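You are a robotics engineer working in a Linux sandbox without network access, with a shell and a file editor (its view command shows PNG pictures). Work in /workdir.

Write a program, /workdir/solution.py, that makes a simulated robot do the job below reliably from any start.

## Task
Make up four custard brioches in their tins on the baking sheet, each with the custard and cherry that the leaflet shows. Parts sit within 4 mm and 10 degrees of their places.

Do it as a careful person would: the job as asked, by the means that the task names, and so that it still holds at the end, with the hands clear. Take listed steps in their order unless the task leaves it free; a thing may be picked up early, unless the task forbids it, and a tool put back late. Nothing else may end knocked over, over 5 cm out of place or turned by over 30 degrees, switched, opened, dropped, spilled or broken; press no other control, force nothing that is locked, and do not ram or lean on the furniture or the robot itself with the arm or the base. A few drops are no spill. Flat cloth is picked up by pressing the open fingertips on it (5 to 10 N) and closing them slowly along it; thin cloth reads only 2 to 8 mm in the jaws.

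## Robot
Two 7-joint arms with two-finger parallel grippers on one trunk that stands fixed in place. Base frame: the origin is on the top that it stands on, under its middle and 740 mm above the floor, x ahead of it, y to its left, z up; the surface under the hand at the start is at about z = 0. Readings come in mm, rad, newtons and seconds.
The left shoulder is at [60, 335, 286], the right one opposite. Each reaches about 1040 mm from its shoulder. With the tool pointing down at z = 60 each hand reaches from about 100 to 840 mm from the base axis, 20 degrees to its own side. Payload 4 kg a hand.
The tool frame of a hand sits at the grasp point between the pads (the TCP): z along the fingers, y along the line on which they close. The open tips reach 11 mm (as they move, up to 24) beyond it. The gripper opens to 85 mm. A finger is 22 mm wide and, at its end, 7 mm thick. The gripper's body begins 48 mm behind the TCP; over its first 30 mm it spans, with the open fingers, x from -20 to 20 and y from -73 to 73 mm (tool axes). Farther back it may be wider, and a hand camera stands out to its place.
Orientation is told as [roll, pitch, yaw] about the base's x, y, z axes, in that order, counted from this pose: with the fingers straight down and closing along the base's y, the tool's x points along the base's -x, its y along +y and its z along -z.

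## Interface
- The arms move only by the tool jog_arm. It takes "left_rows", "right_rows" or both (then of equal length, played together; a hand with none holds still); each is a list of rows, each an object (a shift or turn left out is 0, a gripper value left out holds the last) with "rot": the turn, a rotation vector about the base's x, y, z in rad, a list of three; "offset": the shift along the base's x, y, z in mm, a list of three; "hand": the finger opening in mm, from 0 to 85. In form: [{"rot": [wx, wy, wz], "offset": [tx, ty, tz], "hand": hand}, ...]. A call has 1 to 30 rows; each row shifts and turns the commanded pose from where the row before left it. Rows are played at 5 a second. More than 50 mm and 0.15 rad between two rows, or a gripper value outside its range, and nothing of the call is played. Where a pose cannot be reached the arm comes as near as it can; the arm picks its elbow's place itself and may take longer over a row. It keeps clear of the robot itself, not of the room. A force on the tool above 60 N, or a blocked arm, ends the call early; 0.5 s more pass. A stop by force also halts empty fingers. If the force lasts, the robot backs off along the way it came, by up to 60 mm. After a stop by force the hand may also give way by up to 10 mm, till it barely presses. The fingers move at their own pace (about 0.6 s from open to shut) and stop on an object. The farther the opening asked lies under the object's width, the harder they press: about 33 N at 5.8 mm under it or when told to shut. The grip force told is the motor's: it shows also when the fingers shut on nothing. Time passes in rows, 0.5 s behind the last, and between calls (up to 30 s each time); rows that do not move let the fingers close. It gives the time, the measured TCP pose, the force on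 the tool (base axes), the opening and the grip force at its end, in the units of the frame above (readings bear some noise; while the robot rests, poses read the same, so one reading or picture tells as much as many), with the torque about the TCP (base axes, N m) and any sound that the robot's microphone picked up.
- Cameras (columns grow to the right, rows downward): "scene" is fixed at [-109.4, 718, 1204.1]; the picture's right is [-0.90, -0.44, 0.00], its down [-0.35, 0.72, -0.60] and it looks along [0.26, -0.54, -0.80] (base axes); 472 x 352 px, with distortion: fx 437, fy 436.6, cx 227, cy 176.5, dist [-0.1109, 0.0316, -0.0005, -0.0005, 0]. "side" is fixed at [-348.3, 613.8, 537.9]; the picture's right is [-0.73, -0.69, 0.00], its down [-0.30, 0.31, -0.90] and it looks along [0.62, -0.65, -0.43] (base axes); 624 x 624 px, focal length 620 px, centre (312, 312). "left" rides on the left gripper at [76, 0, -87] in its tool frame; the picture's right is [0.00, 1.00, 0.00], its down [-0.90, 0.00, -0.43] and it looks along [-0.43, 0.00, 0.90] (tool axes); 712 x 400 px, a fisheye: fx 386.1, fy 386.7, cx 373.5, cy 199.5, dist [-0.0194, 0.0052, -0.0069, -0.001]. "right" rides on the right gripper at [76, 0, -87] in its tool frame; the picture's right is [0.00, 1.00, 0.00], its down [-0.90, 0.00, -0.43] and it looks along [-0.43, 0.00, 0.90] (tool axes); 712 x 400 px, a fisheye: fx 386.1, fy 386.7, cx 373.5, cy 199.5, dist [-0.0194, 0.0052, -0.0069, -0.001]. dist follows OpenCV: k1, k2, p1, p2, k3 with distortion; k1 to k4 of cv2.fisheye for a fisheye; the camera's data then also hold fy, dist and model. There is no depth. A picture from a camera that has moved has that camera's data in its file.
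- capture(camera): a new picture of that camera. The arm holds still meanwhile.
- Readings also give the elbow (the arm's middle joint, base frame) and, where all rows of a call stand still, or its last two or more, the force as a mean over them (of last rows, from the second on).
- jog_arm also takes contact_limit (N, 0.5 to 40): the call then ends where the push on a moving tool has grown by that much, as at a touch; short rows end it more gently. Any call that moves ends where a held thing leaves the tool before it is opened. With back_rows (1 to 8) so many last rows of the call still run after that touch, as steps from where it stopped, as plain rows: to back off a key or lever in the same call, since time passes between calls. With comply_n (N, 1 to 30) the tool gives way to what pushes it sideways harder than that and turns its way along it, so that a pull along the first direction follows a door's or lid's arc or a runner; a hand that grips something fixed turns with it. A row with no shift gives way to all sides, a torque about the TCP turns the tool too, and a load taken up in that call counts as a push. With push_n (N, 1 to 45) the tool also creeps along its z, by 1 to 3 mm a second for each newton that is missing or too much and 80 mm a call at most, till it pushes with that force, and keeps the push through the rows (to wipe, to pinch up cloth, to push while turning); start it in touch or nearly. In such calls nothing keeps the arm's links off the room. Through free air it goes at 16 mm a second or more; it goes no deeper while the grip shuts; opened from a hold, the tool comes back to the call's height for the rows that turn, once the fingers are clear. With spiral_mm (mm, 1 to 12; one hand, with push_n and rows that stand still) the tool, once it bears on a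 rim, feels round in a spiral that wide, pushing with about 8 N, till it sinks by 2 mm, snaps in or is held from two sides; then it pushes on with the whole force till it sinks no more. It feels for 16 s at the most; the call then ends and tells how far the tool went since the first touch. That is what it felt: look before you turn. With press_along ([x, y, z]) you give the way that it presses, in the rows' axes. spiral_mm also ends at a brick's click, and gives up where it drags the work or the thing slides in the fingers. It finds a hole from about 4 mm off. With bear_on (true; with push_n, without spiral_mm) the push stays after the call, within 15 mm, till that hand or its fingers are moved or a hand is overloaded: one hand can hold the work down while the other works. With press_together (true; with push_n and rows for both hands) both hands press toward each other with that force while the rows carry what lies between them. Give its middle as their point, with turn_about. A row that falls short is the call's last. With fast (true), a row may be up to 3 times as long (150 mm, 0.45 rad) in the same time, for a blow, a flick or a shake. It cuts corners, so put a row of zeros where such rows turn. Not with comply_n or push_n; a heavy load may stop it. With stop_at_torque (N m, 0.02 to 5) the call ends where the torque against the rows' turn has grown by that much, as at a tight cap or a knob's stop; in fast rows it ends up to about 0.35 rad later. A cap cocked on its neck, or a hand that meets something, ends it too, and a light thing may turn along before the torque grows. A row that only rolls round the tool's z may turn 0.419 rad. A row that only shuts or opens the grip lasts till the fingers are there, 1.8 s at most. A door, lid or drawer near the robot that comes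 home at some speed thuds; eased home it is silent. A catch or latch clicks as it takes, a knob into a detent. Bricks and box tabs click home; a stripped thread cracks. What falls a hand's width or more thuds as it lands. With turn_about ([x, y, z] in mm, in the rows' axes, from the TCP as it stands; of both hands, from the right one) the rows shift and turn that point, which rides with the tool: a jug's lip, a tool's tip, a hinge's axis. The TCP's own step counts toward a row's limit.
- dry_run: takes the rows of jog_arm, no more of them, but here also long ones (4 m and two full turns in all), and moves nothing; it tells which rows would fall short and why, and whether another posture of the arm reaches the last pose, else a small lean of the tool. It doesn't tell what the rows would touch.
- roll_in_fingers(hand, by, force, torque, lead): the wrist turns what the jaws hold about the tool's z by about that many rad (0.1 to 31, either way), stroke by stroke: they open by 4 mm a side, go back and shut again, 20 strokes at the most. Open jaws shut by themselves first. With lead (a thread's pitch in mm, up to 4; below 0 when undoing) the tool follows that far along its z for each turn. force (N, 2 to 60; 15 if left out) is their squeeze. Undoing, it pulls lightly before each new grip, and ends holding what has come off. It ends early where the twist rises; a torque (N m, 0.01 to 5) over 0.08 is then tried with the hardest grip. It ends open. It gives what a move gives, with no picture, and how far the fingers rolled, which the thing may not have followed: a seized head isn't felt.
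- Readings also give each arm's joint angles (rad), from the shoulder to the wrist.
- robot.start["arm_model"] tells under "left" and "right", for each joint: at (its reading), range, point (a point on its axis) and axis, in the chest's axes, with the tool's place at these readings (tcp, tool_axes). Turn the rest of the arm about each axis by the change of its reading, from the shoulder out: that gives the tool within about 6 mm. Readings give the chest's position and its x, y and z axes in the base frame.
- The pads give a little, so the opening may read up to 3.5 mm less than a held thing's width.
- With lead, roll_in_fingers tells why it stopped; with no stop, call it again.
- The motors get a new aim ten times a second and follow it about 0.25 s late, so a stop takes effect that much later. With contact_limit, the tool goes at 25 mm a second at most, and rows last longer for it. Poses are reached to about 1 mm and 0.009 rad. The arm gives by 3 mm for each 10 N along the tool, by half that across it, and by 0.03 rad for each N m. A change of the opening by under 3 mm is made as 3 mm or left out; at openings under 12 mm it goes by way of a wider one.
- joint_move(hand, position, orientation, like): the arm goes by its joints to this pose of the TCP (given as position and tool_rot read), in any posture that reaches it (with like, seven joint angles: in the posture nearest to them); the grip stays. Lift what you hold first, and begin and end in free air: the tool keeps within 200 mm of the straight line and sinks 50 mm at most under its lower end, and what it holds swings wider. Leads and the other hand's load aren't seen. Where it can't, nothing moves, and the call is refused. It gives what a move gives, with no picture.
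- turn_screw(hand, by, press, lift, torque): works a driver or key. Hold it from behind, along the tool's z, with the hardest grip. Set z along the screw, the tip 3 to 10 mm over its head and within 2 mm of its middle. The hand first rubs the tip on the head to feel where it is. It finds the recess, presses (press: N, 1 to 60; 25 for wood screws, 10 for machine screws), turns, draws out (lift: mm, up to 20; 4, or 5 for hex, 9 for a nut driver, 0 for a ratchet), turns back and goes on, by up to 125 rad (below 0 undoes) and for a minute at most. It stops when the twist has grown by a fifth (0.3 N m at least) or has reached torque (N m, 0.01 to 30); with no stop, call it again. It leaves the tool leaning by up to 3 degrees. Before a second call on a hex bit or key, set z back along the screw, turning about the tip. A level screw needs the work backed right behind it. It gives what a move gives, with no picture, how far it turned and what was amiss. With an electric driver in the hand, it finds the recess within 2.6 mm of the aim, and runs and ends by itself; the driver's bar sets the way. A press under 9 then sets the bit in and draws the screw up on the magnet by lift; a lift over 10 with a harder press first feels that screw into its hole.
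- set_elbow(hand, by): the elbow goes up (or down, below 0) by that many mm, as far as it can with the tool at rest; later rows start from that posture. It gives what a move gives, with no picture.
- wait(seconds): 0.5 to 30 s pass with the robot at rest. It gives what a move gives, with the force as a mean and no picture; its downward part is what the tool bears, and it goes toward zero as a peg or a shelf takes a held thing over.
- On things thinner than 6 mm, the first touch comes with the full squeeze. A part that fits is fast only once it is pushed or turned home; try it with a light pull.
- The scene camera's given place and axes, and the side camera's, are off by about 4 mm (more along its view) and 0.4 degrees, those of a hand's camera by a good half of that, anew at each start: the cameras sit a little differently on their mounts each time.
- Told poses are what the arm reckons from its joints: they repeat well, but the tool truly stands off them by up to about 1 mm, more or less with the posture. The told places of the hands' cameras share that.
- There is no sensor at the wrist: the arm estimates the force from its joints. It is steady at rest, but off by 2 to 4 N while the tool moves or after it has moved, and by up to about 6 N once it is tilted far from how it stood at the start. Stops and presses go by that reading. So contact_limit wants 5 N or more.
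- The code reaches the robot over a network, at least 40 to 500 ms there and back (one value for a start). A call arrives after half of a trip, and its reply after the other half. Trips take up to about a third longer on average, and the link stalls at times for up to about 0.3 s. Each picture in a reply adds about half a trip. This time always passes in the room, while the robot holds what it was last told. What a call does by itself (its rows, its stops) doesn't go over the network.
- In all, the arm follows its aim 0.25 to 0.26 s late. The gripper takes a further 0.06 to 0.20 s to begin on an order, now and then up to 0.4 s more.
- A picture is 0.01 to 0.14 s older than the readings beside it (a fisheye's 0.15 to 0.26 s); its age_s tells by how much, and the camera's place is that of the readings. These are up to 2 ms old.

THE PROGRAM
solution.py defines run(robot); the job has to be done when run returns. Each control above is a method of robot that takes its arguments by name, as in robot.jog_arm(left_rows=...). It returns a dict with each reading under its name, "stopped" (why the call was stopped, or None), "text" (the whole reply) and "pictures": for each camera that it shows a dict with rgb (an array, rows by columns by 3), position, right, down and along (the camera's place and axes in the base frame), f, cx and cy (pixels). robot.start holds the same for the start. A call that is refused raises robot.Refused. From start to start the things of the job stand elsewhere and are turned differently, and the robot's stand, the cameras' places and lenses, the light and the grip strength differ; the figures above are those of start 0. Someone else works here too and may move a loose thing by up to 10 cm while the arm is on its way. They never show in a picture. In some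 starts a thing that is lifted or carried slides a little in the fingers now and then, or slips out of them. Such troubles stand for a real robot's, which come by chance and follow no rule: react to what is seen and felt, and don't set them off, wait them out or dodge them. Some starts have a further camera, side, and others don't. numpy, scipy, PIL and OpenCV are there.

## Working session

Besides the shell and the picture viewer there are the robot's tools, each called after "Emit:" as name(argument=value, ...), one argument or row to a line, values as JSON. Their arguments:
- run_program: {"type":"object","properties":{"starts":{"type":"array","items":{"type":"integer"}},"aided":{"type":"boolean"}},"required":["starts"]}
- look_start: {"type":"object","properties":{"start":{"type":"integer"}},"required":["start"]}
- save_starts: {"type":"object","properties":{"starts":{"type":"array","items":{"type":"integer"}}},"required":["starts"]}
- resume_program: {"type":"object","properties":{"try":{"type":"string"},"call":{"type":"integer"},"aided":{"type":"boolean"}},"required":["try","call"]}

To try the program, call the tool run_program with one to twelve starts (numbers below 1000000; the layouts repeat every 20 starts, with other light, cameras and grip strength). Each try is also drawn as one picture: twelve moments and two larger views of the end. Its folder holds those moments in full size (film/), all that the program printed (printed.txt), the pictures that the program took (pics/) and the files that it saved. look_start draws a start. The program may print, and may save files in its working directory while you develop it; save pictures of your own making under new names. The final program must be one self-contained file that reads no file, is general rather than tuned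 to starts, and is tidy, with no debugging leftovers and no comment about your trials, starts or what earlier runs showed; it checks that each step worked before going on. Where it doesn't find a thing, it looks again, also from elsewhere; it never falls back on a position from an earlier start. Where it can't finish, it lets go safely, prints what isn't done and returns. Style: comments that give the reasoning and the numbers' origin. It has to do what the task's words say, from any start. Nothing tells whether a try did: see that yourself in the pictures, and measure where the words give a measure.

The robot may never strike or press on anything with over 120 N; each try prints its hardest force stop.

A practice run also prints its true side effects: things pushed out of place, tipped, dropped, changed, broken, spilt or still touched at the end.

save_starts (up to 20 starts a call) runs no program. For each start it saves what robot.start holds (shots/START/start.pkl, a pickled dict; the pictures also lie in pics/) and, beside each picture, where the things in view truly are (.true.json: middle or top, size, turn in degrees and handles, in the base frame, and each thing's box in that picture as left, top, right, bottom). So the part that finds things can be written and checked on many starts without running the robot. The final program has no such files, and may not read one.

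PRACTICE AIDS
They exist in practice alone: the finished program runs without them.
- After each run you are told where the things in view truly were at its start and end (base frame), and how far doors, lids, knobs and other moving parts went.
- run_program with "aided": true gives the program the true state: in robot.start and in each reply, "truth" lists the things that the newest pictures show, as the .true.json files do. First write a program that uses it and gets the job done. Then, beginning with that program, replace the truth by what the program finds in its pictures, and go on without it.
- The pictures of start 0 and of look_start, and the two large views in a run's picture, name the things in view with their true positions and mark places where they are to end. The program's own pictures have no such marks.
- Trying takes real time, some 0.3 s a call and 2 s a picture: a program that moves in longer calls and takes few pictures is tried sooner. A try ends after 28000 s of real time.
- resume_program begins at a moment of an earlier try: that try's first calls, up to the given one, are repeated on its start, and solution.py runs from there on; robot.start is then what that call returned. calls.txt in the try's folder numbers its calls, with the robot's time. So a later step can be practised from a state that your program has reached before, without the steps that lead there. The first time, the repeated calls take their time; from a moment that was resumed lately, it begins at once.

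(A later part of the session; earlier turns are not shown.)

```bash
cd /workdir && sed -n 251,517p src/d_scene.py
```

```text
                keep &= ~other.hides(points, eye)
        return edges.only(keep)

    def views_of(self, point, radius, views, count):
        """The nearest few views that show most of a ball at this point."""
        ball = point + np.vstack([circle(radius, 0, 8), np.zeros(3)])
        showing = [v for v in views if v.sees(v.project(ball)).mean() > 0.5 and unit(v.eye - point)[2] > 0.4]
        return sorted(showing, key=lambda v: np.linalg.norm(v.eye - point))[:count]

    def slide(self, guess, views, reach, own):
        """The guess shifted on the level, by up to `reach`, to where it agrees best with the views."""
        steps = np.arange(-reach, reach + 1, 2.0)
        shifts = np.array(list(itertools.product(steps, steps, [0.0])))
        showing = [(view, self.visible(guess.edges(view), view, own)) for view in views]
        showing = [(view, edges) for view, edges in showing if len(edges.points) >= 8]
        if not showing:
            return guess
        total = sum(view.agreement(edges, shifts) for view, edges in showing)
        part = guess.moved(guess.centre + shifts[np.argmax(total)], guess.axis)
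        part.score = total.max() / sum(len(edges.points) for _, edges in showing)
        return part

    def fit(self, guess, views, priors, reaches, own=()):
        """The part that fits the views best near this guess. `own` lists what it may be a copy of."""
        def edges_of(centre, axes, view):
            return self.visible(guess.moved(centre, axes[:, 2]).edges(view), view, own)

        centre, axes, score = fit_edges(edges_of, guess.centre, frame_about(guess.axis), views, priors, reaches)
        part = guess.moved(centre, axes[:, 2])
        fill = np.concatenate([part.fill(edges_of(centre, axes, view), view) for view in views] + [[0.0]]).mean()
        # The right colour fills over 0.7 of the wall, a wrong one under 0.25.
        part.score = score * ramp(fill, 0.25, 0.6)
        if part.kind in (TIN, DOUGH) and part.tilt > 2.5:
            part.score *= 0.8  # with no lip to bear out, this also fits the outline of an upright one
        return part

    def could_rest(self, part):
        """A part is neither inside the board or the leaflet nor held up by thin air."""
        cloud = part.cloud()
        inside = np.min([corner_gap(self.board.outside(cloud), cloud[:, 2] - BOARD_TOP), self.leaflet_gap(cloud)])
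        foot = cloud[cloud[:, 2] < cloud[:, 2].min() + 2]
        return inside > -5 and (foot[0, 2] < 5 or self.board.outside(foot).min() < -2)

    def identify(self, colour, point, views, own=()):
        """Try every way in which a part of this colour could rest near this point."""
        kind = KINDS[colour]
        views = self.views_of(point, kind.radius, views, 4)
        if not views:
            return None
        sight = point - views[0].eye
        from_edge = self.board.outside(point)
        grounds = {self.ground(point)} | ({0.0, BOARD_TOP} if abs(from_edge) < kind.radius else set())

        def best_of(poses, count):
            """Slide each (ground, tilt, heading, play) into place, then fit the likeliest few."""
            rough = []
            for ground, tilt, heading, play in poses:
                axis = tilted(tilt, self.board.outward(point) + heading)
                height = ground + kind.depth(axis)
                guess = Part(colour, point + sight * 0.6 * (height - point[2]) / sight[2], axis)
                guess.centre[2] = height
                priors = resting(kind, ground, tilt, play) if play else upright(height)
                rough.append((self.slide(guess, views[:3], 0.6 * kind.radius + 4, own), priors))
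            rough.sort(key=lambda fit: -fit[0].score)
            fits = [self.fit(part, views, priors, (4, 3, 2, 1.5, 1.5), own) for part, priors in rough[:count]]
            for part in fits:
                part.score *= self.could_rest(part)
            return max(fits, key=lambda part: part.score)

        standing = best_of([(g, 0.0, 0.0, 0.0) for g in grounds], 2)
        if kind is CHERRY or (from_edge < -kind.radius and standing.score > PLAIN[colour] + 0.1):
            return standing
        poses = [(g, kind.lying, a, 0.04) for g in grounds for a in np.arange(12) * np.pi / 6]
        if abs(from_edge) < kind.radius + 12:  # it may be propped on the board's edge
            poses += [(0.0, tilt, a, 0.15) for tilt in (0.35, 0.6) for a in (-0.4, 0.0, 0.4)]
        if kind is not CUSTARD:  # a custard's two ends are told apart by its dimple, from close by
            poses += [(g, np.pi, 0.0, 0.0) for g in grounds]
        tipped = best_of(poses, 4)
        return tipped if tipped.score > standing.score + 0.02 else standing  # it has more freedom to fit with

    def perched(self, place, views):
        """The best fit to a part that has come down on this place askew or off its middle."""
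        kind = place.kind
        tilts = [] if kind is CHERRY else itertools.product((0.45, kind.lying), np.arange(8) * np.pi / 4)
        axes = [UP] + [tilted(tilt, heading) for tilt, heading in tilts]
        axes += [-UP] if kind in (TIN, DOUGH) else []
        rough = [self.slide(place.moved(place.centre + rise * UP, axis), views, 16, ())
                 for axis in axes for rise in (0, 5, 10)]
        rough.sort(key=lambda part: -part.score)
        part = max((self.fit(guess, views, near(guess, 4, 0.2), (4, 3, 2, 1.5, 1.5)) for guess in [place] + rough[:5]),
                   key=lambda part: part.score)
        part.tell_ends(views)
        return part

    def covered(self, k):
        return any(np.linalg.norm((part.centre - self.ring(k))[:2]) < 25 for part in self.loose)

    def track(self, part, views):
        """The part as these views show it, taking it to rest in the same way as before."""
        kind = part.kind
        ground = min((0.0, BOARD_TOP, SHEET_FLOOR), key=lambda g: abs(part.centre[2] - kind.depth(part.axis) - g))
        if abs(part.axis[2]) > 0.999:
            priors = upright(part.centre[2])
        elif abs(part.centre[2] - kind.depth(part.axis) - ground) < 2:
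            priors = resting(kind, ground, part.tilt, 0.05)
        else:
            priors = near(part, (5, 5, 1), 0.1)
        return self.fit(part, views, priors, (0.3 * kind.radius + 2, 4, 3, 2, 1.5, 1.5), [part])

    def in_plain_view(self, part, view):
        if np.linalg.norm(part.centre - view.eye) > 270 or unit(view.eye - part.centre)[2] < 0.3:
            return False
        edges = part.edges(view)
        return len(self.visible(edges, view, [part]).points) > 0.7 * len(edges.points)

    def refresh(self, views, point, radius):
        """Bring the loose parts around this point up to date: some may have gone, others come."""
        for part in self.loose:
            showing = [view for view in views if self.in_plain_view(part, view)]
            if showing and np.linalg.norm((part.centre - point)[:2]) < radius:
                part.take_over(self.track(part, self.views_of(part.centre, 0, showing, 3) or showing))
        self.loose = [part for part in self.loose if part.score > FOUND]
        self.search(views, point, radius)

    def lacking(self, colour):
        return STOCK[colour] - sum(part.colour == colour for part in self.parts + [self.held] if part)

    @property
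    def complete(self):
        return all(self.lacking(colour) <= 0 for colour in KINDS)

    def search(self, views, point, radius):
        """Look for loose parts around this point, and all over the views for those that are lacking."""
        plan = Plan(views, 25.0)
        in_room = self.leaflet_gap(plan.points) > 5
        in_room &= (self.board.outside(plan.points) < 130) & (self.robot_gap(plan.points) > 5)
        for colour, kind in KINDS.items():
            at_large = self.lacking(colour) + sum(p.colour == colour for p in self.loose)
            if at_large <= 0:
                self.loose = [p for p in self.loose if p.colour != colour]
                continue
            like = plan.of(lambda v: v.likeness(colour))
            if colour == "silver":  # grey on grey only shows by its glints
                on_wood = (self.board.outside(plan.points) < -5) & (self.sheet.outside(plan.points) > 5)
                like *= np.maximum(on_wood, plan.of(View.glints) * ~self._glints_anyway(plan.points))
            self._search_seats(colour, views)
            spots = plan.blobs(like * in_room, kind.radius)
            if self.lacking(colour) <= 0:
                spots = spots[np.linalg.norm((spots - point)[:, :2], axis=1) < radius]
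            for spot in spots[:2 * STOCK[colour] + 4]:
                if not self.explains(spot, colour, views):
                    same = [p for p in self.loose if p.colour == colour and p.gap(spot) < 10]
                    part = self.identify(colour, spot, views, same)
                    if part and part.score > FOUND:
                        self._admit(part)
            # Of more finds than there can be, the doubtful ones go; the others stay till they are looked at.
            own = sorted((p for p in self.loose if p.colour == colour), key=lambda p: -p.score)
            surplus = [p for p in own[at_large:] if p.score < PLAIN[colour] + 0.1]
            self.loose = [p for p in self.loose if p not in surplus]

    def _search_seats(self, colour, views):
        """What is lacking may lie on any ring that waits for its kind. It takes two views to tell how high."""
        for k, (stack, recipe) in enumerate(zip(self.stacks, RECIPES)):
            place = self.place(k, colour)
            waits = [KINDS[due] for due in recipe[len(stack):][:1]] == [place.kind]
            if waits and self.lacking(colour) > 0 and not self.untouched and not self.covered(k):
                showing = self.views_of(place.centre, place.kind.radius, views, 3)
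                part = len(showing) > 1 and self.perched(place, showing)
                if part and part.score > PLAIN[colour] - 0.05:
                    self.loose.append(part)

    def explains(self, spot, colour, views):
        """Whether a patch of colour at this spot is only a known part, or lies behind one."""
        known = [p for p in self.parts + [self.held] if p and (p.score > PLAIN[p.colour] or p not in self.loose)]
        eyes = [view.eye for view in self.views_of(spot, 0, views, 1)]
        return any(p.gap(spot) < 0 or any(p.colour == colour and p.hides(spot[None], eye)[0] for eye in eyes)
                   for p in known)

    def _glints_anyway(self, points):
        """The sheet's rim, its rings and the leaflet's foot."""
        return ((abs(self.sheet.outside(points) + 6) < 14) | (abs(self.from_rings(points) - 22) < 7)
                | (self.leaflet.outside(points) < 18))

    def _admit(self, part):
        """Add a find, unless it overlaps something that is better borne out."""
        rivals = [p for p in self.parts if p.gap(part.centre) < 0 or part.gap(p.centre) < 0]
        if all(p in self.loose and p.score / PLAIN[p.colour] < part.score / PLAIN[part.colour] for p in rivals):
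            same = [p for p in rivals if p.colour == part.colour][:1]
            self.loose = [p for p in self.loose if p not in rivals] + (same or [part])
            self.loose[-1].take_over(part)

    def check_top(self, k, views):
        """Measure the uppermost part on ring k. Tells whether it is there, upright and in its place."""
        part = self.stacks[k][-1]
        place = self.place(k, part.colour)
        views = self.views_of(place.centre, part.kind.radius, views, 3)
        seen = self.fit(place, views, upright(place.centre[2]), (5, 4, 3, 2, 1.5, 1.5), [part])
        seen.tell_ends([] if self.held else views)
        off = np.linalg.norm(seen.centre - place.centre)
        # The task allows 4 mm and 0.17 rad. One view can only catch what is plainly wrong; several
        # measure to about 0.5 mm across, 0.8 mm in height and 0.03 rad, and that much is kept back.
        good = seen.score > FOUND and seen.stands and off < (3.5 if len(views) > 1 else 5.5)
        if good and len(views) > 1:
            raised, leaning = (self.fit(seen, views, near(seen, (3, 3, height), lean), (4, 3, 2, 1.5, 1.5), [part])
                               for height, lean in ((5, 0.01), (1, 0.2)))
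            # A custard's lean shows less well, but it stands flat or else hangs on the dough's lip at 0.4 rad.
            straight = leaning.tilt < 0.14 if part.kind in (TIN, DOUGH) else leaning.stands
            good = straight and raised.centre[2] < place.centre[2] + 3.2
        if good:
            part.take_over(seen)
        return good

    def seat_ready(self, k, kind, view):
        """Measure what a part of this kind is to go into on ring k. Tells whether it is there and empty."""
        there = self.check_top(k, [view]) if self.stacks[k] else self.refit_sheet([view], (4, 3, 2, 1.5)) > FOUND
        places = [self.place(k, colour) for colour in KINDS if KINDS[colour] is kind]
        fits = (self.fit(place, [view], upright(place.centre[2]), (4, 3, 2, 1.5, 1.5)) for place in places)
        return there and all(part.score < PLAIN[part.colour] for part in fits)

    def adopt(self, k, views):
        """A part that has come down just where it is due counts as seated, if it passes the same check."""
        stack = self.stacks[k]
        for part in [p for p in self.loose if (p.colour,) == RECIPES[k][len(stack):][:1] and p.stands]:
            if np.linalg.norm(part.centre - self.place(k, part.colour).centre) < 4 and len(views) > 1:
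                self.loose.remove(part)
                stack.append(part)
                if not self.check_top(k, views):
                    self.loose.append(stack.pop())
                return

    def stack_holds(self, k, views):
        """Whether these views bear out what is listed for ring k, as far as it can be seen."""
        return not self.stacks[k] or self.covered(k) or self.check_top(k, views)

    # ---- room to move in

    def leaflet_gap(self, points):
        """The gap to the leaflet, and to the wall that may stand right behind its 200 mm deep prop."""
        q = (points - self.leaflet.centre) @ self.leaflet.axes
        before = q[..., 2] * np.sin(LEAFLET_LEAN) - q[..., 0] * np.cos(LEAFLET_LEAN)
        leaflet = np.maximum(corner_gap(abs(q[..., 1]) - self.leaflet.half[1], before), q[..., 2] - LEAFLET_TOP)
        return np.minimum(leaflet, 200 - q[..., 0])

    @staticmethod
    def robot_gap(points):
        """The gap to the arms' pedestals and to the camera mast with its bracket."""
        x, y, z = points[..., 0], points[..., 1], points[..., 2]
        pedestals = corner_gap(np.hypot(x - SHOULDER[0], abs(y) - SHOULDER[1]) - 50, z - SHOULDER[2] - 60)
        bracket = corner_gap(corner_gap(x - 85, abs(y) - 30), abs(z - 95) - 20)
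        return np.minimum(np.minimum(pedestals, bracket), np.hypot(x, y) - 52)

    def gap(self, points, extra=0.0, ignore=()):
        """The least room that any of these points has, less its `extra`."""
        z = points[:, 2]
        gaps = np.minimum(np.minimum(self.leaflet_gap(points), self.robot_gap(points)), z)
        low = z < 130  # a finished brioche is 81 high
        if low.any():
            p, z, on_sheet = points[low], z[low], self.sheet.outside(points[low])
            from_ring = self.from_rings(p)
            solids = [gaps[low], corner_gap(self.board.outside(p), z - BOARD_TOP),
                      corner_gap(on_sheet, z - SHEET_FLOOR), corner_gap(abs(on_sheet + 4) - 4, z - SHEET_RIM),
                      corner_gap(abs(from_ring - np.mean(RING_RADII)) - np.ptp(RING_RADII) / 2, z - RING_TOP)]
            first, last = p.min(axis=0) - 70, p.max(axis=0) + 70
            solids += [part.gap(p) for part in self.parts
                       if part not in ignore and np.all((part.centre > first) & (part.centre < last))]
            gaps[low] = np.min(solids, axis=0)
        return np.min(gaps - extra)
```

```bash
cd /workdir && cat src/g_job.py
```

```text
# ----------------------------------------------------------------------------------------- the job

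# Rows of survey poses for the left hand (x, z, pitch, the y's); the right hand keeps 630 mm to its
# right. From each the camera sees about 350 x 500 mm of the table, so together they overlap on all
# that the arms can reach. The second set is for another try from elsewhere.
SURVEYS = [[(442, 227, 0.25, (50, 260, 470)), (271, 219, 0.445, (470, 260, 50))],
           [(410, 190, 0.2, (10, 160, 400, 600)), (300, 190, 0.55, (600, 400, 160, 10))]]
TOUCH = 7.0  # N: the least that ends a descent without the force reading's drift doing so
TRIES = 8  # moves spent on one part before it is given up


class Job:
    def __init__(self, robot):
        self.robot, self.readings = robot, dict(robot.start)
        self.arms = [Arm(robot, self.readings, name) for name in ("left", "right")]
        self.arm = self.arms[0]  # the one at work; the other one rests
        self.scene = Scene()
        self.planner = Planner(self.scene, self.arms)
        self.grip = None  # the stance in which the held part was taken, with that part as it now sits
        self.surveys = itertools.cycle(SURVEYS)

    # ---- moving

    @property
    def load(self):
        return self.grip and self.grip.load

    def move(self, poses, **options):
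        arrived = self.arm.follow(poses, **options)
        if self.grip and not self.arm.feels_load() and not self.measure_load(self.look()):
            self.let_go()
            raise Setback("the part has slipped out of the fingers")
        return arrived

    def rise(self):
        above = self.planner.aloft(self.arm.pose, self.arm.opening, self.load, room=2.0)
        above = shifted(self.arm.pose, 50 * UP) if above is None else above
        if apart(above, self.arm.pose) > 2:
            self.move([above], step=15)

    def route(self, goal, opening=None):
        """The fingers change to `opening` on the way, and they reach farther the more they are shut."""
        arm = self.arm
        return self.planner.route(arm, arm.pose, goal, [arm.opening, opening or arm.opening], self.load)

    def travel(self, goal, opening=None):
        """Go to a pose above `goal`: first straight up, then across."""
        arm = self.arm
        route = self.route(goal, opening)
        if route is None:
            raise Setback("there is no clear way")
        if route[0][2] > arm.pose[2] + 2:
            self.move(route[:1], step=15)
        if not self.move(route[1:], opening=opening):
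            raise Setback("the arm didn't get there")

    def park(self):
        arm = self.arm
        if not arm.resting:
            try:
                self.travel(arm.rest, 85.0)
            except Setback:  # high up and over the board's middle, any turn is free
                high = np.array([330, arm.pose[1], 220, *arm.pose[3:]])
                arm.follow([shifted(arm.pose, 60 * UP), high, arm.rest], opening=85.0)
        if not arm.elbow_out:
            arm.turn_elbow_out()

    def choose(self, stances):
        """The first of these stances that the robot confirms it can get to; its arm takes over the work."""
        for stance in itertools.islice(stances, 12):
            if stance.arm is not self.arm:
                self.park()
                self.arm = stance.arm
            route = self.route(stance.pose, None if self.grip else stance.opening)
            if route and self.arm.can_follow(route[1:] + [stance.pose]):
                return stance
        return None

    # ---- looking

    def look(self):
        view = self.arm.look()
        self.scene.held = self.load and self.load.out_of_frame(view.tool_at, view.tool_axes)
        return view

    def look_from(self, viewpoints):
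        """The view from the best of these viewpoints, in a list that is empty if none can be reached."""
        stance = self.choose(viewpoints)
        if stance is None:
            return []
        self.travel(stance.pose, stance.opening)
        return [self.look()]

    def look_around(self, point, distance=190):
        """Views of this point from three places side by side, as far as they can be reached."""
        views = []
        for aside in (-70, 0, 70):
            views += self.look_from(self.planner.viewpoints(point, distance, aside, self.arm))
        if not views:
            raise Setback("there is nowhere to look from")
        return views

    def sweep(self, left, right):
        """Move both hands at once, high over the table."""
        count = max(len(spaced([arm.pose, goal], 45)) for arm, goal in zip(self.arms, (left, right)))
        rows = {}
        for arm, goal in zip(self.arms, (left, right)):
            rows[f"{arm.name}_rows"] = arm.rows([*np.linspace(arm.pose, goal, count + 1)[1:], goal])
            rows[f"{arm.name}_rows"][0]["hand"] = 85.0
            arm.yaw = goal[3]
        self.readings.update(self.robot.jog_arm(**rows))

    def survey(self):
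        """Picture the whole table with both cameras and find everything on it. Tells whether it could."""
        views = {arm: [] for arm in self.arms}
        for x, z, pitch, ys in next(self.surveys):
            for y in ys:
                self.sweep(np.array([x, y, z, 0, pitch]), np.array([x, y - 630, z, 0, pitch]))
                for arm in self.arms:
                    views[arm].append(arm.look())
        self.sweep(*(arm.rest for arm in self.arms))
        for arm, own in views.items():
            if not arm.lens.mount.any():
                arm.lens = calibrate(own)
                for view in own:
                    view.correct(arm.lens)
        views = sum(views.values(), [])
        if not self.scene.find_furniture(views):
            return False
        self.scene.loose = []
        self.scene.search(views, self.scene.board.centre, np.inf)
        return True

    def check_sheet(self):
        """Look the sheet over, and take out of the stacks what isn't in its place. Tells whether all was."""
        scene = self.scene
        views = self.look_around(scene.sheet.centre + 40 * UP, 240)
        if scene.refit_sheet(views, (5, 3, 2, 1.5)) < FOUND:
            self.park()
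            self.survey()
            views = self.look_around(scene.sheet.centre + 40 * UP, 240)
        count = sum(map(len, scene.stacks))
        scene.refresh(views, scene.sheet.centre, 200)
        for k, stack in enumerate(scene.stacks):
            scene.adopt(k, views)
            if not scene.stack_holds(k, views):
                close = self.look_around(stack[-1].centre)
                while not scene.stack_holds(k, close):
                    stack.pop()
                    scene.search(close + views, scene.ring(k), 60)
        return count == sum(map(len, scene.stacks))

    def examine(self, part):
        """Work out from close by just how a part lies."""
        scene = self.scene
        views = self.look_around(part.centre)
        scene.refresh(views, part.centre, 80)
        if part not in scene.loose:
            return
        found = scene.identify(part.colour, part.centre, views, [part])
        if found and found.score > part.score - 0.03:
            part.take_over(found)
        if part.kind is CUSTARD and abs(part.axis[2]) < 0.7:  # lying, it shows an end only to a low camera
            yaws = heading_of(part.axis) + np.arange(-2, 3) * np.pi
            views += self.look_from(self.planner.viewpoints(part.centre, 160, 0, self.arm, yaws, (-0.6, -0.45)))
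            part.take_over(scene.track(part, views[-3:]))
        part.tell_ends(views)

    def measure_load(self, view):
        """Follow any slide in the fingers, and tell whether the part is still there."""
        load, guess = self.load, self.scene.held
        sight = unit(guess.centre - view.eye)

        def priors(centre, axes):  # one view hardly shows how far away a thing is
            return near(guess, 4, 0.25)(centre, axes) + [keep_shift(sight, (guess.centre - centre) @ sight, 0.5)]

        seen = self.scene.fit(guess, [view], priors, (7, 5, 4, 3, 2, 1.5, 1.5, 1), [guess])
        if seen.score < FOUND:
            return False
        seen = seen.in_frame(view.tool_at, view.tool_axes)
        # A sighting errs by about 1 mm and 0.05 rad, so it counts fully only from three times that.
        slide, lean = (seen.centre - load.centre) * [1, 0, 1], seen.axis - load.axis
        load.centre = load.centre + slide * ramp(np.linalg.norm(slide), 1.0, 3.0)
        if load.kind is not CHERRY:  # a ball's lean doesn't show
            load.axis = unit(load.axis + lean * ramp(np.linalg.norm(lean), 0.07, 0.17))
        self.scene.held = load.out_of_frame(view.tool_at, view.tool_axes)
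        return True

    # ---- taking and leaving

    def take(self, part, place, seating):
        """Grip a loose part and lift it. Tells whether it is held so that it can go straight to its place."""
        scene, examined, seen = self.scene, False, False
        for _ in range(5):
            if not part.stands and not examined:
                self.examine(part)
                examined, seen = True, False
            if part not in scene.loose:
                raise Setback(f"the {part} isn't where it was")
            habit = 3.0 if seen else 0.03  # once it has looked, the hand stays as it is if it can
            grip = seating and part.stands and self.choose(self.planner.grips(part, place, True, self.arm, habit))
            direct = bool(grip)
            grip = grip or self.choose(self.planner.grips(part, place, False, self.arm, habit))
            if not grip:
                raise NoGrip(f"there is no way to grip the {part}")
            # What the camera saw from within this distance is as good as what it would see from there.
            if seen and apart(self.arm.pose, with_height(grip.pose, self.arm.pose[2])) < 25:
                self.travel(grip.pose, grip.opening)
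                self.close_on(part, grip)
                return direct
            self.travel(grip.pose, grip.opening)
            view = self.look()
            scene.refresh([view], part.centre, 80)
            if part in scene.loose and not examined:
                part.tell_ends([view])
            seen = True
        raise Setback(f"the {part} looks different each time")

    def close_on(self, part, grip):
        arm = self.arm
        if not arm.follow([grip.pose], step=10, contact_limit=TOUCH):
            raise Setback(f"the fingers met something beside the {part}")
        arm.trim(grip.pose)
        if not arm.pinch(part.kind):
            arm.set_opening(grip.opening)
            raise Setback(f"the fingers didn't get hold of the {part}")
        self.scene.loose.remove(part)
        self.scene.untouched = False
        load = part.in_frame(arm.reading("position"), arm.axes)
        load.centre[1] = 0.0  # the jaws have centred it
        self.grip = replace(grip, load=load)
        self.rise()

    def let_go(self):
        self.grip = self.scene.held = None

    def releases(self, k, seating):
        scene, load = self.scene, self.load
        place = scene.place(k, load.colour)
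        if not seating:
            taken = load.out_of_frame(self.grip.pose[:3], attitude(self.grip.pose))
            return self.planner.releases(self.grip, None, self.planner.spots(taken, place))
        if scene.stacks[k]:
            # Aim at the hollow as it is, but up to 1 mm toward the ring, so that offsets don't add up.
            off = (scene.stacks[k][-1].centre - place.centre) * [1, 1, 0]
            place.centre += off - unit(off) * min(np.linalg.norm(off), 1.0)
        return self.planner.releases(self.grip, place, [])

    def leave(self, k, seating):
        """Set the held part into its seat on ring k, or else on a free spot. Tells whether it was seated."""
        scene, arm, looked_at = self.scene, self.arm, None
        for _ in range(5):
            release = self.choose(self.releases(k, True)) if seating else None
            seating = release is not None
            release = release or self.choose(self.releases(k, False))
            if release is None:
                raise Setback(f"there is nowhere to put the {self.load}")
            part = self.load.out_of_frame(release.pose[:3], attitude(release.pose))
            if looked_at is not None and np.linalg.norm(part.centre - looked_at) < 25:
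                self.set_down(release)
                break
            # From 40 mm past it, the camera looks steeply down on the place, clear of what is held.
            above = self.planner.aloft(release.pose, arm.opening, self.load)
            past = shifted(release.pose if above is None else above, 40 * level(release.pose[3]))
            route = self.route(past)
            self.travel(past if route and arm.can_follow(route[1:]) else release.pose)
            view, looked_at = self.look(), part.centre
            self.measure_load(view)
            if not seating:
                scene.refresh([view], part.centre, 80)
            elif not scene.seat_ready(k, part.kind, view):
                raise Setback(f"the seat for the {self.load} isn't as it was")
        else:
            raise Setback(f"the place for the {self.load} looks different each time")
        if seating:
            scene.stacks[k].append(scene.place(k, part.colour))
        else:
            tilt = min((0.0, part.kind.lying, np.pi), key=lambda rest: abs(rest - part.tilt))
            axis = tilted(tilt, heading_of(part.axis))
            scene.loose.append(part.moved([*part.centre[:2], BOARD_TOP + part.kind.depth(axis)], axis))
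        self.rise()
        if seating and not scene.check_top(k, [self.look()]):
            raise Setback(f"the {part} doesn't sit right")
        return seating

    def set_down(self, release):
        self.travel(release.pose)
        self.arm.trim(with_height(release.pose, self.arm.pose[2]))
        if self.move([release.pose], step=10, contact_limit=TOUCH):
            self.arm.trim(release.pose)
        elif apart(self.arm.pose, release.pose) > 4:  # nearer than that, it has only met its seat early
            raise Setback(f"the {self.load} met something on its way down")
        self.arm.set_opening(release.opening)
        self.let_go()

    # ---- the order of work

    def advance(self, k):
        """One move toward the next part on ring k: seat it, stand it up, or clear something out of the way."""
        scene = self.scene
        colour = RECIPES[k][len(scene.stacks[k])]
        place = scene.place(k, colour)
        strays = [p for p in scene.loose if scene.sheet.outside(p.centre) < 0 and p.failures < 2]
        parts = strays or [p for p in scene.loose if p.colour == colour]
        if not parts:
            self.park()
            self.survey()
            return
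        # Those that stand go first, which leaves more room for standing the others up.
        part = min(parts, key=lambda p: (p.colour == colour, p.failures, p.score < PLAIN[p.colour] - 0.1, not p.stands,
                                         np.linalg.norm(p.centre - place.centre)))
        try:
            direct = self.take(part, place, part.colour == colour and len(strays) < 2)
        except NoGrip:
            pile = self.planner.in_the_way(part, place, self.arm)
            if pile is None:
                part.failures += 1
                raise
            # Its neighbour is put aside, off the sheet again if need be, and comes back in its turn.
            neighbour = pile.pop()
            if neighbour not in scene.loose:
                scene.loose.append(neighbour)
            direct = self.take(neighbour, place, False)
        self.leave(k, direct)

    def recover(self, k):
        """After a setback: free the hand, then see how things stand where it happened."""
        scene = self.scene
        self.rise()
        point = self.arm.pose[:3] * [1, 1, 0] + 25 * UP
        if self.grip:
            self.leave(k, False)
        if scene.sheet.outside(point) > 40:
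            scene.refresh(self.look_around(point, 230), point, 200)
        if scene.sheet.outside(point) <= 40 or not scene.complete:
            self.check_sheet()
        if not scene.complete:  # what has gone astray may be in the way anywhere
            self.park()
            self.survey()

    def work(self):
        for self.arm in self.arms:
            if not self.arm.elbow_out:
                self.arm.follow([self.arm.rest])
                self.arm.turn_elbow_out()
        if not any(self.survey() for _ in range(3)):
            return
        stacks, tries = self.scene.stacks, dict.fromkeys(itertools.product(range(4), repeat=2), 0)
        troubled, current = False, 0
        for _ in range(4 * len(tries) + 2 * TRIES):
            # The leaflet's order: all tins, all dough, all custard, all cherries, each the silver ones first.
            due = [(layer, k) for (layer, k), count in tries.items() if len(stacks[k]) == layer and count < TRIES]
            layer, k = due[0] if due else (4, 0)
            try:
                if troubled:
                    self.recover(k)
                elif layer > current:  # each layer is looked over before the next one hides it
                    if self.check_sheet():
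                        current = layer
                        if not due:
                            return
                else:
                    current = layer
                    tries[layer, k] += 1
                    if not self.arm.elbow_out:
                        self.park()
                    self.advance(k)
                troubled = False
            except Setback as setback:
                print(f"Taking stock: {setback}.")
                troubled = bool(self.grip) or not troubled

    def finish(self):
        """Leave nothing in the fingers, take the hands away and tell what is missing."""
        if self.grip:
            self.arm.follow([shifted(self.arm.pose, -(self.arm.pose[2] - 10) * UP)], step=10, contact_limit=TOUCH)
            self.arm.set_opening(self.grip.opening)
            self.let_go()
        if self.scene.sheet:
            self.park()
        lacking = [f"{Part(colour, UP, UP)} on ring {k + 1}"
                   for k, stack in enumerate(self.scene.stacks) for colour in RECIPES[k][len(stack):]]
        print("Not done: " + ", ".join(lacking) + "." if lacking else "All four brioches are made up.")


def run(robot):
    job = Job(robot)
    try:
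        job.work()
    except robot.Refused as refusal:
        print(f"The robot refused a call: {refusal}")
    finally:
        job.finish()
```

```bash
cd /workdir && cat src/e_arm.py src/f_plan.py
```

```text
# ---------------------------------------------------------------------------------------- the arms
#
# A pose is (x, y, z, yaw, pitch) of the TCP. With no roll the jaws always close along a level line,
# so whatever they hold can be tipped by the pitch alone. Pitch above 0 brings the camera uppermost.

WRIST, UPPER_ARM, FOREARM = 309.5, 420.8, 314.3  # from robot.start["arm_model"]


class Setback(Exception):
    """A step has not worked; the job takes stock and tries again."""


class NoGrip(Setback):
    """The fingers can't get at a part as it lies."""


def attitude(pose):
    c, s, cp, sp = np.cos(pose[3]), np.sin(pose[3]), np.cos(pose[4]), np.sin(pose[4])
    return np.array([[c * cp, -s, c * sp], [s * cp, c, s * sp], [-sp, 0, cp]]) @ DOWN_AXES


def pose_with(local, point, yaw, pitch):
    """The pose that puts this point of the tool frame at that point of the room."""
    pose = np.array([0, 0, 0, yaw, pitch], float)
    pose[:3] = point - attitude(pose) @ local
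    return pose


def shifted(pose, by):
    return pose + [*by, 0, 0]


def with_height(pose, z):
    return np.array([*pose[:2], z, *pose[3:]])


def apart(a, b, any_turn=False):
    """The distance between two poses, with 0.01 rad counting as 1 mm."""
    yaw = wrap(a[3] - b[3]) if any_turn else a[3] - b[3]
    return np.linalg.norm([*(a - b)[:3], 100 * yaw, 100 * (a[4] - b[4])])


def spaced(poses, step):
    """The line through these poses in rows of at most `step` mm and 0.13 rad, the first left out."""
    rows = []
    for a, b in zip(poses, poses[1:]):
        count = int(np.ceil(max(np.linalg.norm((b - a)[:3]) / step, np.linalg.norm((b - a)[3:]) / 0.13, 1)))
        rows += list(np.linspace(a, b, count + 1)[1:])
    return rows


class Arm:
    def __init__(self, robot, readings, name):
        self.robot, self.readings, self.name = robot, readings, name
        self.side = 1 if name == "left" else -1
        self.shoulder = SHOULDER * [1, self.side, 1]
        self.rest = np.array([340, 570 * self.side, 200, 0.5 * self.side, 0])  # out of the other's way
        self.lens = Lens(np.zeros(6), np.zeros(2))
        self.yaw = 0.0  # the yaw last asked for: readings alone don't tell a half turn from its opposite

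    def reading(self, what):
        return np.array(self.readings[f"{self.name}_{what}"], float)

    @property
    def axes(self):
        return Rotation.from_euler("xyz", self.reading("tool_rot")).as_matrix() @ DOWN_AXES

    @property
    def pose(self):
        axes = self.axes
        yaw = self.yaw + wrap(heading_of(axes[:, 1]) - np.pi / 2 - self.yaw)
        return np.array([*self.reading("position"), yaw, np.arctan2(axes[2, 0], -axes[2, 2])])

    @property
    def opening(self):
        return float(np.clip(self.reading("grip_width"), 0, 85))

    @property
    def resting(self):
        return np.linalg.norm((self.pose - self.rest)[:3]) < 30

    @property
    def elbow_out(self):
        """The posture that `reaches` describes: upper arm leaning forward, elbow to the outside."""
        joints = self.reading("joint angles")
        return joints[1] > 0.1 and joints[2] < 0.2

    def wrist(self, pose):
        return pose[:3] - WRIST * attitude(pose)[:, 2] - self.shoulder

    def reaches(self, pose):
        """A quick estimate, to sort out poses before dry_run is asked."""
        wrist = self.wrist(pose)
        span = np.linalg.norm(wrist)
        if not 247 < span < 716:  # the elbow's range gives 240 to 725
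            return False
        # Were the upper arm to pass the vertical, the shoulder would spin round onto its stop.
        bend = np.arccos((UPPER_ARM ** 2 + span ** 2 - FOREARM ** 2) / (2 * UPPER_ARM * span))
        rise = np.arcsin(wrist[2] / span) + bend
        # The last joint leaves about 1 rad of turn inward from the arm's heading and 5 outward.
        return rise < 1.48 and -1.0 < self.side * (pose[3] - heading_of(wrist)) < 5.0

    def at_ease(self, pose):
        """Well inside the elbow's range, so that poses near this one are in reach too."""
        return 300 < np.linalg.norm(self.wrist(pose)) < 690

    def strain(self, pose):
        """A cost for being near the ends of the elbow's and the last joint's ranges."""
        wrist = self.wrist(pose)
        twist = self.side * (pose[3] - heading_of(wrist))
        return ramp(abs(np.linalg.norm(wrist) - 480), 160, 230) + 0.06 * (twist - 0.6) ** 2 + ramp(twist, -0.3, -1.0)

    def across(self, start, goal):
        """Poses from one to the other. The wrist goes straight, but bends out round the shoulder."""
        a, b = self.wrist(start)[:2], self.wrist(goal)[:2]
        nearest = min(np.linalg.norm(a), np.linalg.norm(b), 320)
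        count = int(max(np.linalg.norm(b - a) / 16, np.linalg.norm((goal - start)[:3]) / 16,
                        np.linalg.norm((goal - start)[3:]) / 0.06)) + 2
        poses = np.linspace(start, goal, count)
        for pose, wrist in zip(poses, np.linspace(a, b, count)):
            pose[:2] += wrist * max(1, nearest / np.linalg.norm(wrist)) - self.wrist(pose)[:2]
        return poses

    def rows(self, poses):
        """Rows count from the pose as read, so that what was missed before is made up."""
        rows, at, axes = [], self.reading("position"), self.axes
        for pose in poses:
            turned = attitude(pose)
            rows.append({"offset": (pose[:3] - at).tolist(),
                         "rot": Rotation.from_matrix(turned @ axes.T).as_rotvec().tolist()})
            at, axes = pose[:3], turned
        return rows

    def jog(self, rows, **options):
        self.readings.update(self.robot.jog_arm(**{f"{self.name}_rows": rows}, **options))
        return self.readings["stopped"]

    def can_follow(self, poses):
        """Ask the robot, with the 30 rows that it takes spread over these poses."""
        some = [poses[k] for k in np.unique(np.linspace(len(poses) - 1, 0, 30).round().astype(int))]
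        try:
            return "fall short" not in self.robot.dry_run(**{f"{self.name}_rows": self.rows(some)})["text"]
        except self.robot.Refused:
            return False

    def follow(self, poses, step=40, opening=None, **options):
        """Go through these poses and come to rest. Tells whether the last one was reached."""
        ahead, false_alarms = spaced([self.pose, *poses, poses[-1]], step), 0
        while ahead:
            now = ahead[:26]
            rows = self.rows(spaced([self.pose, now[0]], step + 8) + now[1:])[:30]
            if opening is not None:
                rows[0]["hand"] = float(opening)
            stopped = self.jog(rows, **options)
            if stopped:
                now = now[:1 + np.argmin([apart(self.pose, pose, any_turn=True) for pose in now])]
            self.yaw, ahead = now[-1][3], ahead[len(now):]
            if stopped:
                # So light a grip is now and then taken for none, while the thing is still there.
                false_alarms += 1
                if "left the tool" not in stopped or false_alarms > 5 or not self.feels_load():
                    return False
                ahead = ahead or [poses[-1]]
            elif apart(self.pose, now[-1]) > 12:
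                return False
        return True

    def trim(self, pose):
        """Take out the last millimetre that a long move leaves."""
        for _ in range(2):
            if np.linalg.norm((self.pose - pose)[:3]) > 0.4:
                self.follow([pose])

    def set_opening(self, opening):
        self.jog([{"hand": float(opening)}, {}])

    def firmness(self):
        """The grip force as a mean of four readings; on soft things single ones scatter by 0.35 N."""
        forces = [self.reading("grip_force")]
        while len(forces) < 4:
            self.readings.update(self.robot.wait(seconds=0.5))
            forces.append(self.reading("grip_force"))
        return np.mean(forces)

    def feels_load(self):
        """Empty jaws read 0.1 N on average and 0.3 N at most."""
        return self.reading("grip_force") > 0.45 or self.firmness() > 0.22

    def pinch(self, kind):
        """Close a little farther each time till the grip will carry this kind of part. Tells whether it does."""
        for extra in (0.0, 0.2, 0.4, 0.7, 1.2, 1.8, 2.5, 3.2):
            self.set_opening(kind.squeeze - extra)
            if self.firmness() >= kind.firm:
                return True
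            self.set_opening(kind.squeeze + 6)  # the gripper makes no changes under 3 mm
        return False

    def look(self):
        picture = self.robot.capture(camera=self.name)["pictures"][self.name]
        return View(picture, self.reading("position"), self.axes, self.opening, self.lens)

    def turn_elbow_out(self):
        """From the resting pose, which is well clear of everything, change to the usual posture."""
        like = [-1.5, 0.8, -1.3, 2.0, 0.8, 1.2, 2.1]  # the joints at the resting pose in that posture
        try:
            self.readings.update(self.robot.joint_move(hand=self.name, position=self.rest[:3].tolist(),
                                                       orientation=[0.0, 0.0, float(self.rest[3])], like=like))
            self.yaw = self.rest[3]
        except self.robot.Refused:
            pass  # the other postures work too, with less reach


# ---------------------------------------------------------------------------------------- planning

TRAVEL_FLOOR = 62.0  # nothing of the hand or its load travels lower: 10 over the tallest loose part
MOST_PITCH = 0.95  # beyond this the hand's body comes down on the board


@dataclass
class Stance:
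    """An arm's pose at a part that it takes or leaves."""
    arm: Arm
    pose: np.ndarray
    opening: float  # with which the fingers come or go
    load: Part  # the part, in the tool frame
    cost: float


def best_first(stances, examine, patience=None):
    """The stances that pass `examine`, which may add to their cost, cheapest first.

    They have to come cheapest first too, so that it is run on as few as possible and `patience` at most.
    """
    queue = []
    for k, stance in enumerate(itertools.islice(stances, patience)):
        while queue and queue[0][0] <= stance.cost:
            yield heapq.heappop(queue)[-1]
        stance = examine(stance)
        if stance:
            heapq.heappush(queue, (stance.cost, k, stance))
    while queue:
        yield heapq.heappop(queue)[-1]


def by_cost(stances):
    return sorted(stances, key=lambda stance: stance.cost)


def pitch_cost(pitch):
    return (pitch / (0.5 if pitch > 0 else 0.42)) ** 2  # pitched below 0, the camera hangs low


def leaving_pitches(load, seating):
    """The pitches at which a held part may be let go, each with its cost."""
    kind = load.kind
    tilts = [(0.0, 0.0)]
    if not seating:
        # If one turn of the wrist can't stand it up, it is laid on its side in the open, at a high cost,
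        # or even left upside down. From just past level (1.65 rad) every part still falls onto its side.
        others = (kind.rights / 2, 0.3), (kind.rights, 1.2), (kind.lying, 10.0), (1.65, 11.0), (np.pi, 25.0)
        tilts += [(sign * tilt, cost) for tilt, cost in others for sign in (-1, 1)]
    elif abs(load.axis[1]) > 0.12:  # it leans toward one pad, which no pitch makes up for
        return []
    pitches = [(wrap(np.arctan2(load.axis[0], -load.axis[2]) + tilt), cost) for tilt, cost in tilts]
    return [(pitch, cost + pitch_cost(pitch)) for pitch, cost in pitches if abs(pitch) < MOST_PITCH]


class Planner:
    """Finds grips, releases, viewpoints and routes that have room and are within reach."""

    def __init__(self, scene, arms):
        self.scene, self.arms = scene, arms

    @staticmethod
    def bulk(pose, opening, load=None):
        """Points all over the hand, at one opening or several, and its load; and the extra room of each."""
        points, extra = hand_cloud(*np.unique(np.round(opening)))
        if load:
            points, extra = np.vstack([points, load.cloud()]), np.append(extra, np.zeros(len(load.kind.cloud)))
        return pose[:3] + points @ attitude(pose).T, extra

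    def room(self, pose, opening, load=None, ignore=()):
        return self.scene.gap(*self.bulk(pose, opening, load), ignore)

    def aloft(self, pose, opening, load=None, room=3.0):
        """The pose raised to where the hand could sink by 10 mm and still have this room, or None."""
        points, extra = self.bulk(pose, opening, load)
        least = max(TRAVEL_FLOOR - np.min(points[:, 2] - extra), 0)
        ignore = [self.scene.held]
        for rise in least + np.arange(0, 130, 6):
            if self.scene.gap(points + (rise - 10) * UP, extra, ignore) > room:
                return shifted(pose, rise * UP)
        return None

    def route(self, arm, start, goal, opening, load=None):
        """Poses from above the start to above the goal, as low as is safe; None if there is no way."""
        # Where turning on the way would swing the hand into something, it turns over the board's middle.
        middle = [self.scene.board.centre[0], (start[1] + goal[1]) / 2, max(start[2], goal[2])]
        for stations in ([start, goal], [start, np.append(middle, start[3:]), np.append(middle, goal[3:]), goal]):
            poses = []
            for pose in np.vstack([arm.across(a, b) for a, b in zip(stations, stations[1:])]):
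                # Start and goal may be tight; away from them more room is asked for, as corners get cut.
                room = np.clip(0.2 * min(apart(pose, start), apart(pose, goal)), 2, 8)
                poses.append(self.aloft(pose, opening, load, room))
                if poses[-1] is None:
                    break
            else:
                poses = np.array(poses)
                poses[:, 2] = maximum_filter1d(poses[:, 2], 5)  # it climbs before it comes to a thing
                if all(arm.reaches(pose) for pose in poses[1:]):
                    return [*poses[:-1:2], poses[-1]]
        return None

    def settle(self, stance, part, rises):
        """The stance, raised by the least of `rises` that frees the fingers, if the way up from it is clear."""
        def free(rise):
            return all(self.room(shifted(stance.pose, rise * UP), opening, ignore=[part]) > 1.2
                       for opening in (stance.load.kind.squeeze, stance.opening))

        if not free(rises[-1]):
            return None
        rise = next(filter(free, rises[:-1]), rises[-1])
        column = [shifted(stance.pose, (rise + height) * UP) for height in (9, 20, 35, 55)]
        room = min(self.room(above, stance.opening) for above in column)
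        if room < 3 or not stance.arm.reaches(column[-1]):
            return None
        return replace(stance, pose=shifted(stance.pose, rise * UP),
                       cost=stance.cost + 0.1 * (rise - rises[0]) + (max(10 - room, 0) / 5) ** 2)

    @staticmethod
    def openings(kind):
        """Open jaws leave 13 mm a side if they can, else 6; each with its cost."""
        return [(min(2 * (kind.radius + spare), 85), cost) for spare, cost in ((13, 0.0), (6, 0.3))]

    def grips(self, part, place, seating, busy, habit):
        """Ways to take a part, best first, each good for seating it at `place` or else for putting it aside.

        `habit` is the cost of each radian that the busy arm has to turn for it; the other arm counts as ten.
        """
        kind = part.kind
        # A custard is about as wide all along. Upside down it is taken by its foot, and on its side
        # as far toward that as need be, for its top may lie against the board's edge.
        waists = [(part.centre + kind.girth * (UP if kind is CUSTARD and part.tilt > 2.5 else part.axis), 0.0)]
        if kind is CUSTARD and abs(part.axis[2]) < 0.5:
            waists += [(part.centre, 0.7), (part.centre - kind.girth * part.axis, 2.5)]
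        # A tilted part can only be righted by jaws that close square to its tilt.
        leans = kind is not CHERRY and np.hypot(*part.axis[:2]) > 0.08
        yaws = heading_of(part.axis) + np.arange(-2, 3) * np.pi if leans else np.arange(-24, 25) * np.pi / 12
        # Where on the pads it is pinched: across them, up from their tips, and what that costs.
        pinches = [(0, kind.bite, 0.2), (0, kind.bite - 1.5, 0.8), (0, kind.bite - 3, 2.0)]
        if not seating:
            pinches += [(0, kind.bite + 3, 0.0), (-6, kind.bite, 1.5), (6, kind.bite, 1.5)]
        pinches = [(waist, [across, 0, tip_reach(kind.squeeze) - bite], remote + shallow)
                   for waist, remote in waists for across, bite, shallow in pinches]
        stances = []
        for yaw, pitch, (waist, on_pads, insecure) in itertools.product(yaws, np.arange(-6, 7) * 0.15, pinches):
            pose = pose_with(on_pads, waist, yaw, pitch)
            arms = [arm for arm in self.arms if arm.reaches(pose)]
            load = arms and part.in_frame(pose[:3], attitude(pose))
            ahead = [cost for _, cost in leaving_pitches(load, seating)] if arms else []
            for arm, (opening, narrow) in itertools.product(arms, self.openings(kind) if ahead else []):
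                change = habit * (np.linalg.norm((pose - arm.pose)[3:]) if arm is busy else 10)
                stances.append(Stance(arm, pose, opening, load,
                                      pitch_cost(pitch) + min(ahead) + arm.strain(pose) + insecure + narrow + change))
        spots = [] if seating else self.spots(part, place)

        def foresee(grip):
            release = next(self.releases(grip, place if seating else None, spots, part), None)
            foreseen = min(cost for _, cost in leaving_pitches(grip.load, seating))
            return release and replace(grip, cost=grip.cost + release.cost - foreseen)

        return best_first(best_first(by_cost(stances), lambda grip: self.settle(grip, part, [0.0])), foresee, 150)

    def in_the_way(self, part, place, busy):
        """The nearest pile or loose part beside this one, if it could be gripped without those neighbours."""
        def gap(pile):
            return min(other.gap(part.centre) for other in pile) - part.kind.radius

        piles = [stack for stack in self.scene.stacks if stack] + [[p] for p in self.scene.loose if p is not part]
        piles = sorted((pile for pile in piles if gap(pile) < 45), key=gap)  # an open finger with its links
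        cleared = copy.copy(self.scene)
        cleared.loose = [p for p in self.scene.parts if not any(p in pile for pile in piles)]
        cleared.stacks = []
        helps = piles and next(Planner(cleared, self.arms).grips(part, place, False, busy, 0.0), None)
        return piles[0] if helps else None

    def releases(self, grip, place, spots, part=None):
        """Ways to let go of what this grip holds, best first: at `place` if given, else on one of the spots."""
        arm, load, kind = grip.arm, grip.load, grip.load.kind
        stances, yaws = [], np.arange(-12, 13) * np.pi / 6
        for (pitch, leaning), yaw in itertools.product(leaving_pitches(load, bool(place)), yaws):
            axis = attitude([0, 0, 0, yaw, pitch]) @ load.axis
            centres = [(place.centre, 0.0)] if place else [(s + kind.depth(axis) * UP, c) for s, c in spots]
            for centre, remote in centres:
                pose = pose_with(load.centre, centre, yaw, pitch)
                if arm.reaches(pose) and (abs(axis[2]) > 0.8 or self.can_right(centre, axis)):
                    cost = leaning + remote + arm.strain(pose) + 0.1 * abs(yaw - grip.pose[3])
                    stances += [Stance(arm, pose, opening, load, cost + narrow)
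                                for opening, narrow in self.openings(kind)]
        # Half a millimetre keeps it from being pressed down, and a drop of up to 5 mm does it no harm.
        # While it is yet to be taken, some of that is kept back for what the grip may turn out to be.
        rises = np.arange(0.5, 3.1 if part and place else 5.1, 0.5)
        return best_first(by_cost(stances), lambda stance: self.settle(stance, part, rises), 60)

    def can_right(self, centre, axis):
        """Whether a part lying so could be stood up: for that the hand leans 0.55 rad toward its top."""
        pose = np.array([*centre, heading_of(axis), 0.55])
        behind = centre - 200 * attitude(pose)[:, 2]  # where the hand, some 90 mm across, is bulkiest
        return any(arm.at_ease(pose) for arm in self.arms) and self.scene.gap(behind[None]) > 90

    def spots(self, part, place):
        """Free spots on the board from which one arm could take this part on to its place, with costs."""
        board, radius = self.scene.board, part.kind.radius
        grid = itertools.product(*(np.arange(55 - half, half - 55, 15) for half in board.half), [BOARD_TOP])
        points = board.centre + np.array(list(grid)) @ board.axes.T
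        gaps = [np.linalg.norm((points - p.centre)[:, :2], axis=1) - p.kind.radius
                for p in self.scene.loose if p is not part]
        free = np.min([self.scene.sheet.outside(points), *gaps], axis=0) - radius
        costs = np.linalg.norm(points - part.centre, axis=1) / 400 + ramp(free, 60, 20)
        spots = []
        for k in np.argsort(costs):
            if (len(spots) < 10 and free[k] > 20 and all(np.linalg.norm(points[k] - s) > 50 for s, _ in spots)
                    and any(all(arm.at_ease(np.array([*p[:2], 60, 0, 0])) for p in (points[k], place.centre))
                            for arm in self.arms)):
                spots.append((points[k], costs[k]))
        return spots

    def viewpoints(self, point, distance, aside, busy, yaws=np.arange(-8, 9) * np.pi / 8,
                   pitches=(0.2, 0, 0.4, 0.6, 0.8)):
        """Poses that show this point in mid-picture, or from `aside` mm to its side; best first."""
        aim = CAMERA_AT + distance * CAMERA_ALONG + [0, aside, 0]
        stances = []
        for arm, yaw, pitch in itertools.product(self.arms, yaws, pitches):
            pose = pose_with(aim, point, yaw, pitch)
            if arm.reaches(pose):
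                change = 0.3 * abs(yaw - arm.pose[3]) if arm is busy else 1.0
                stances.append(Stance(arm, pose, 85.0, None, arm.strain(pose) + 2 * abs(pitch - pitches[0]) + change))

        def examine(stance):
            pose = self.aloft(stance.pose, stance.opening, room=8.0)
            if pose is None or not stance.arm.reaches(pose):
                return None
            return replace(stance, pose=pose, cost=stance.cost + (pose[2] - stance.pose[2]) / 40)

        return best_first(by_cost(stances), examine, 40)
```

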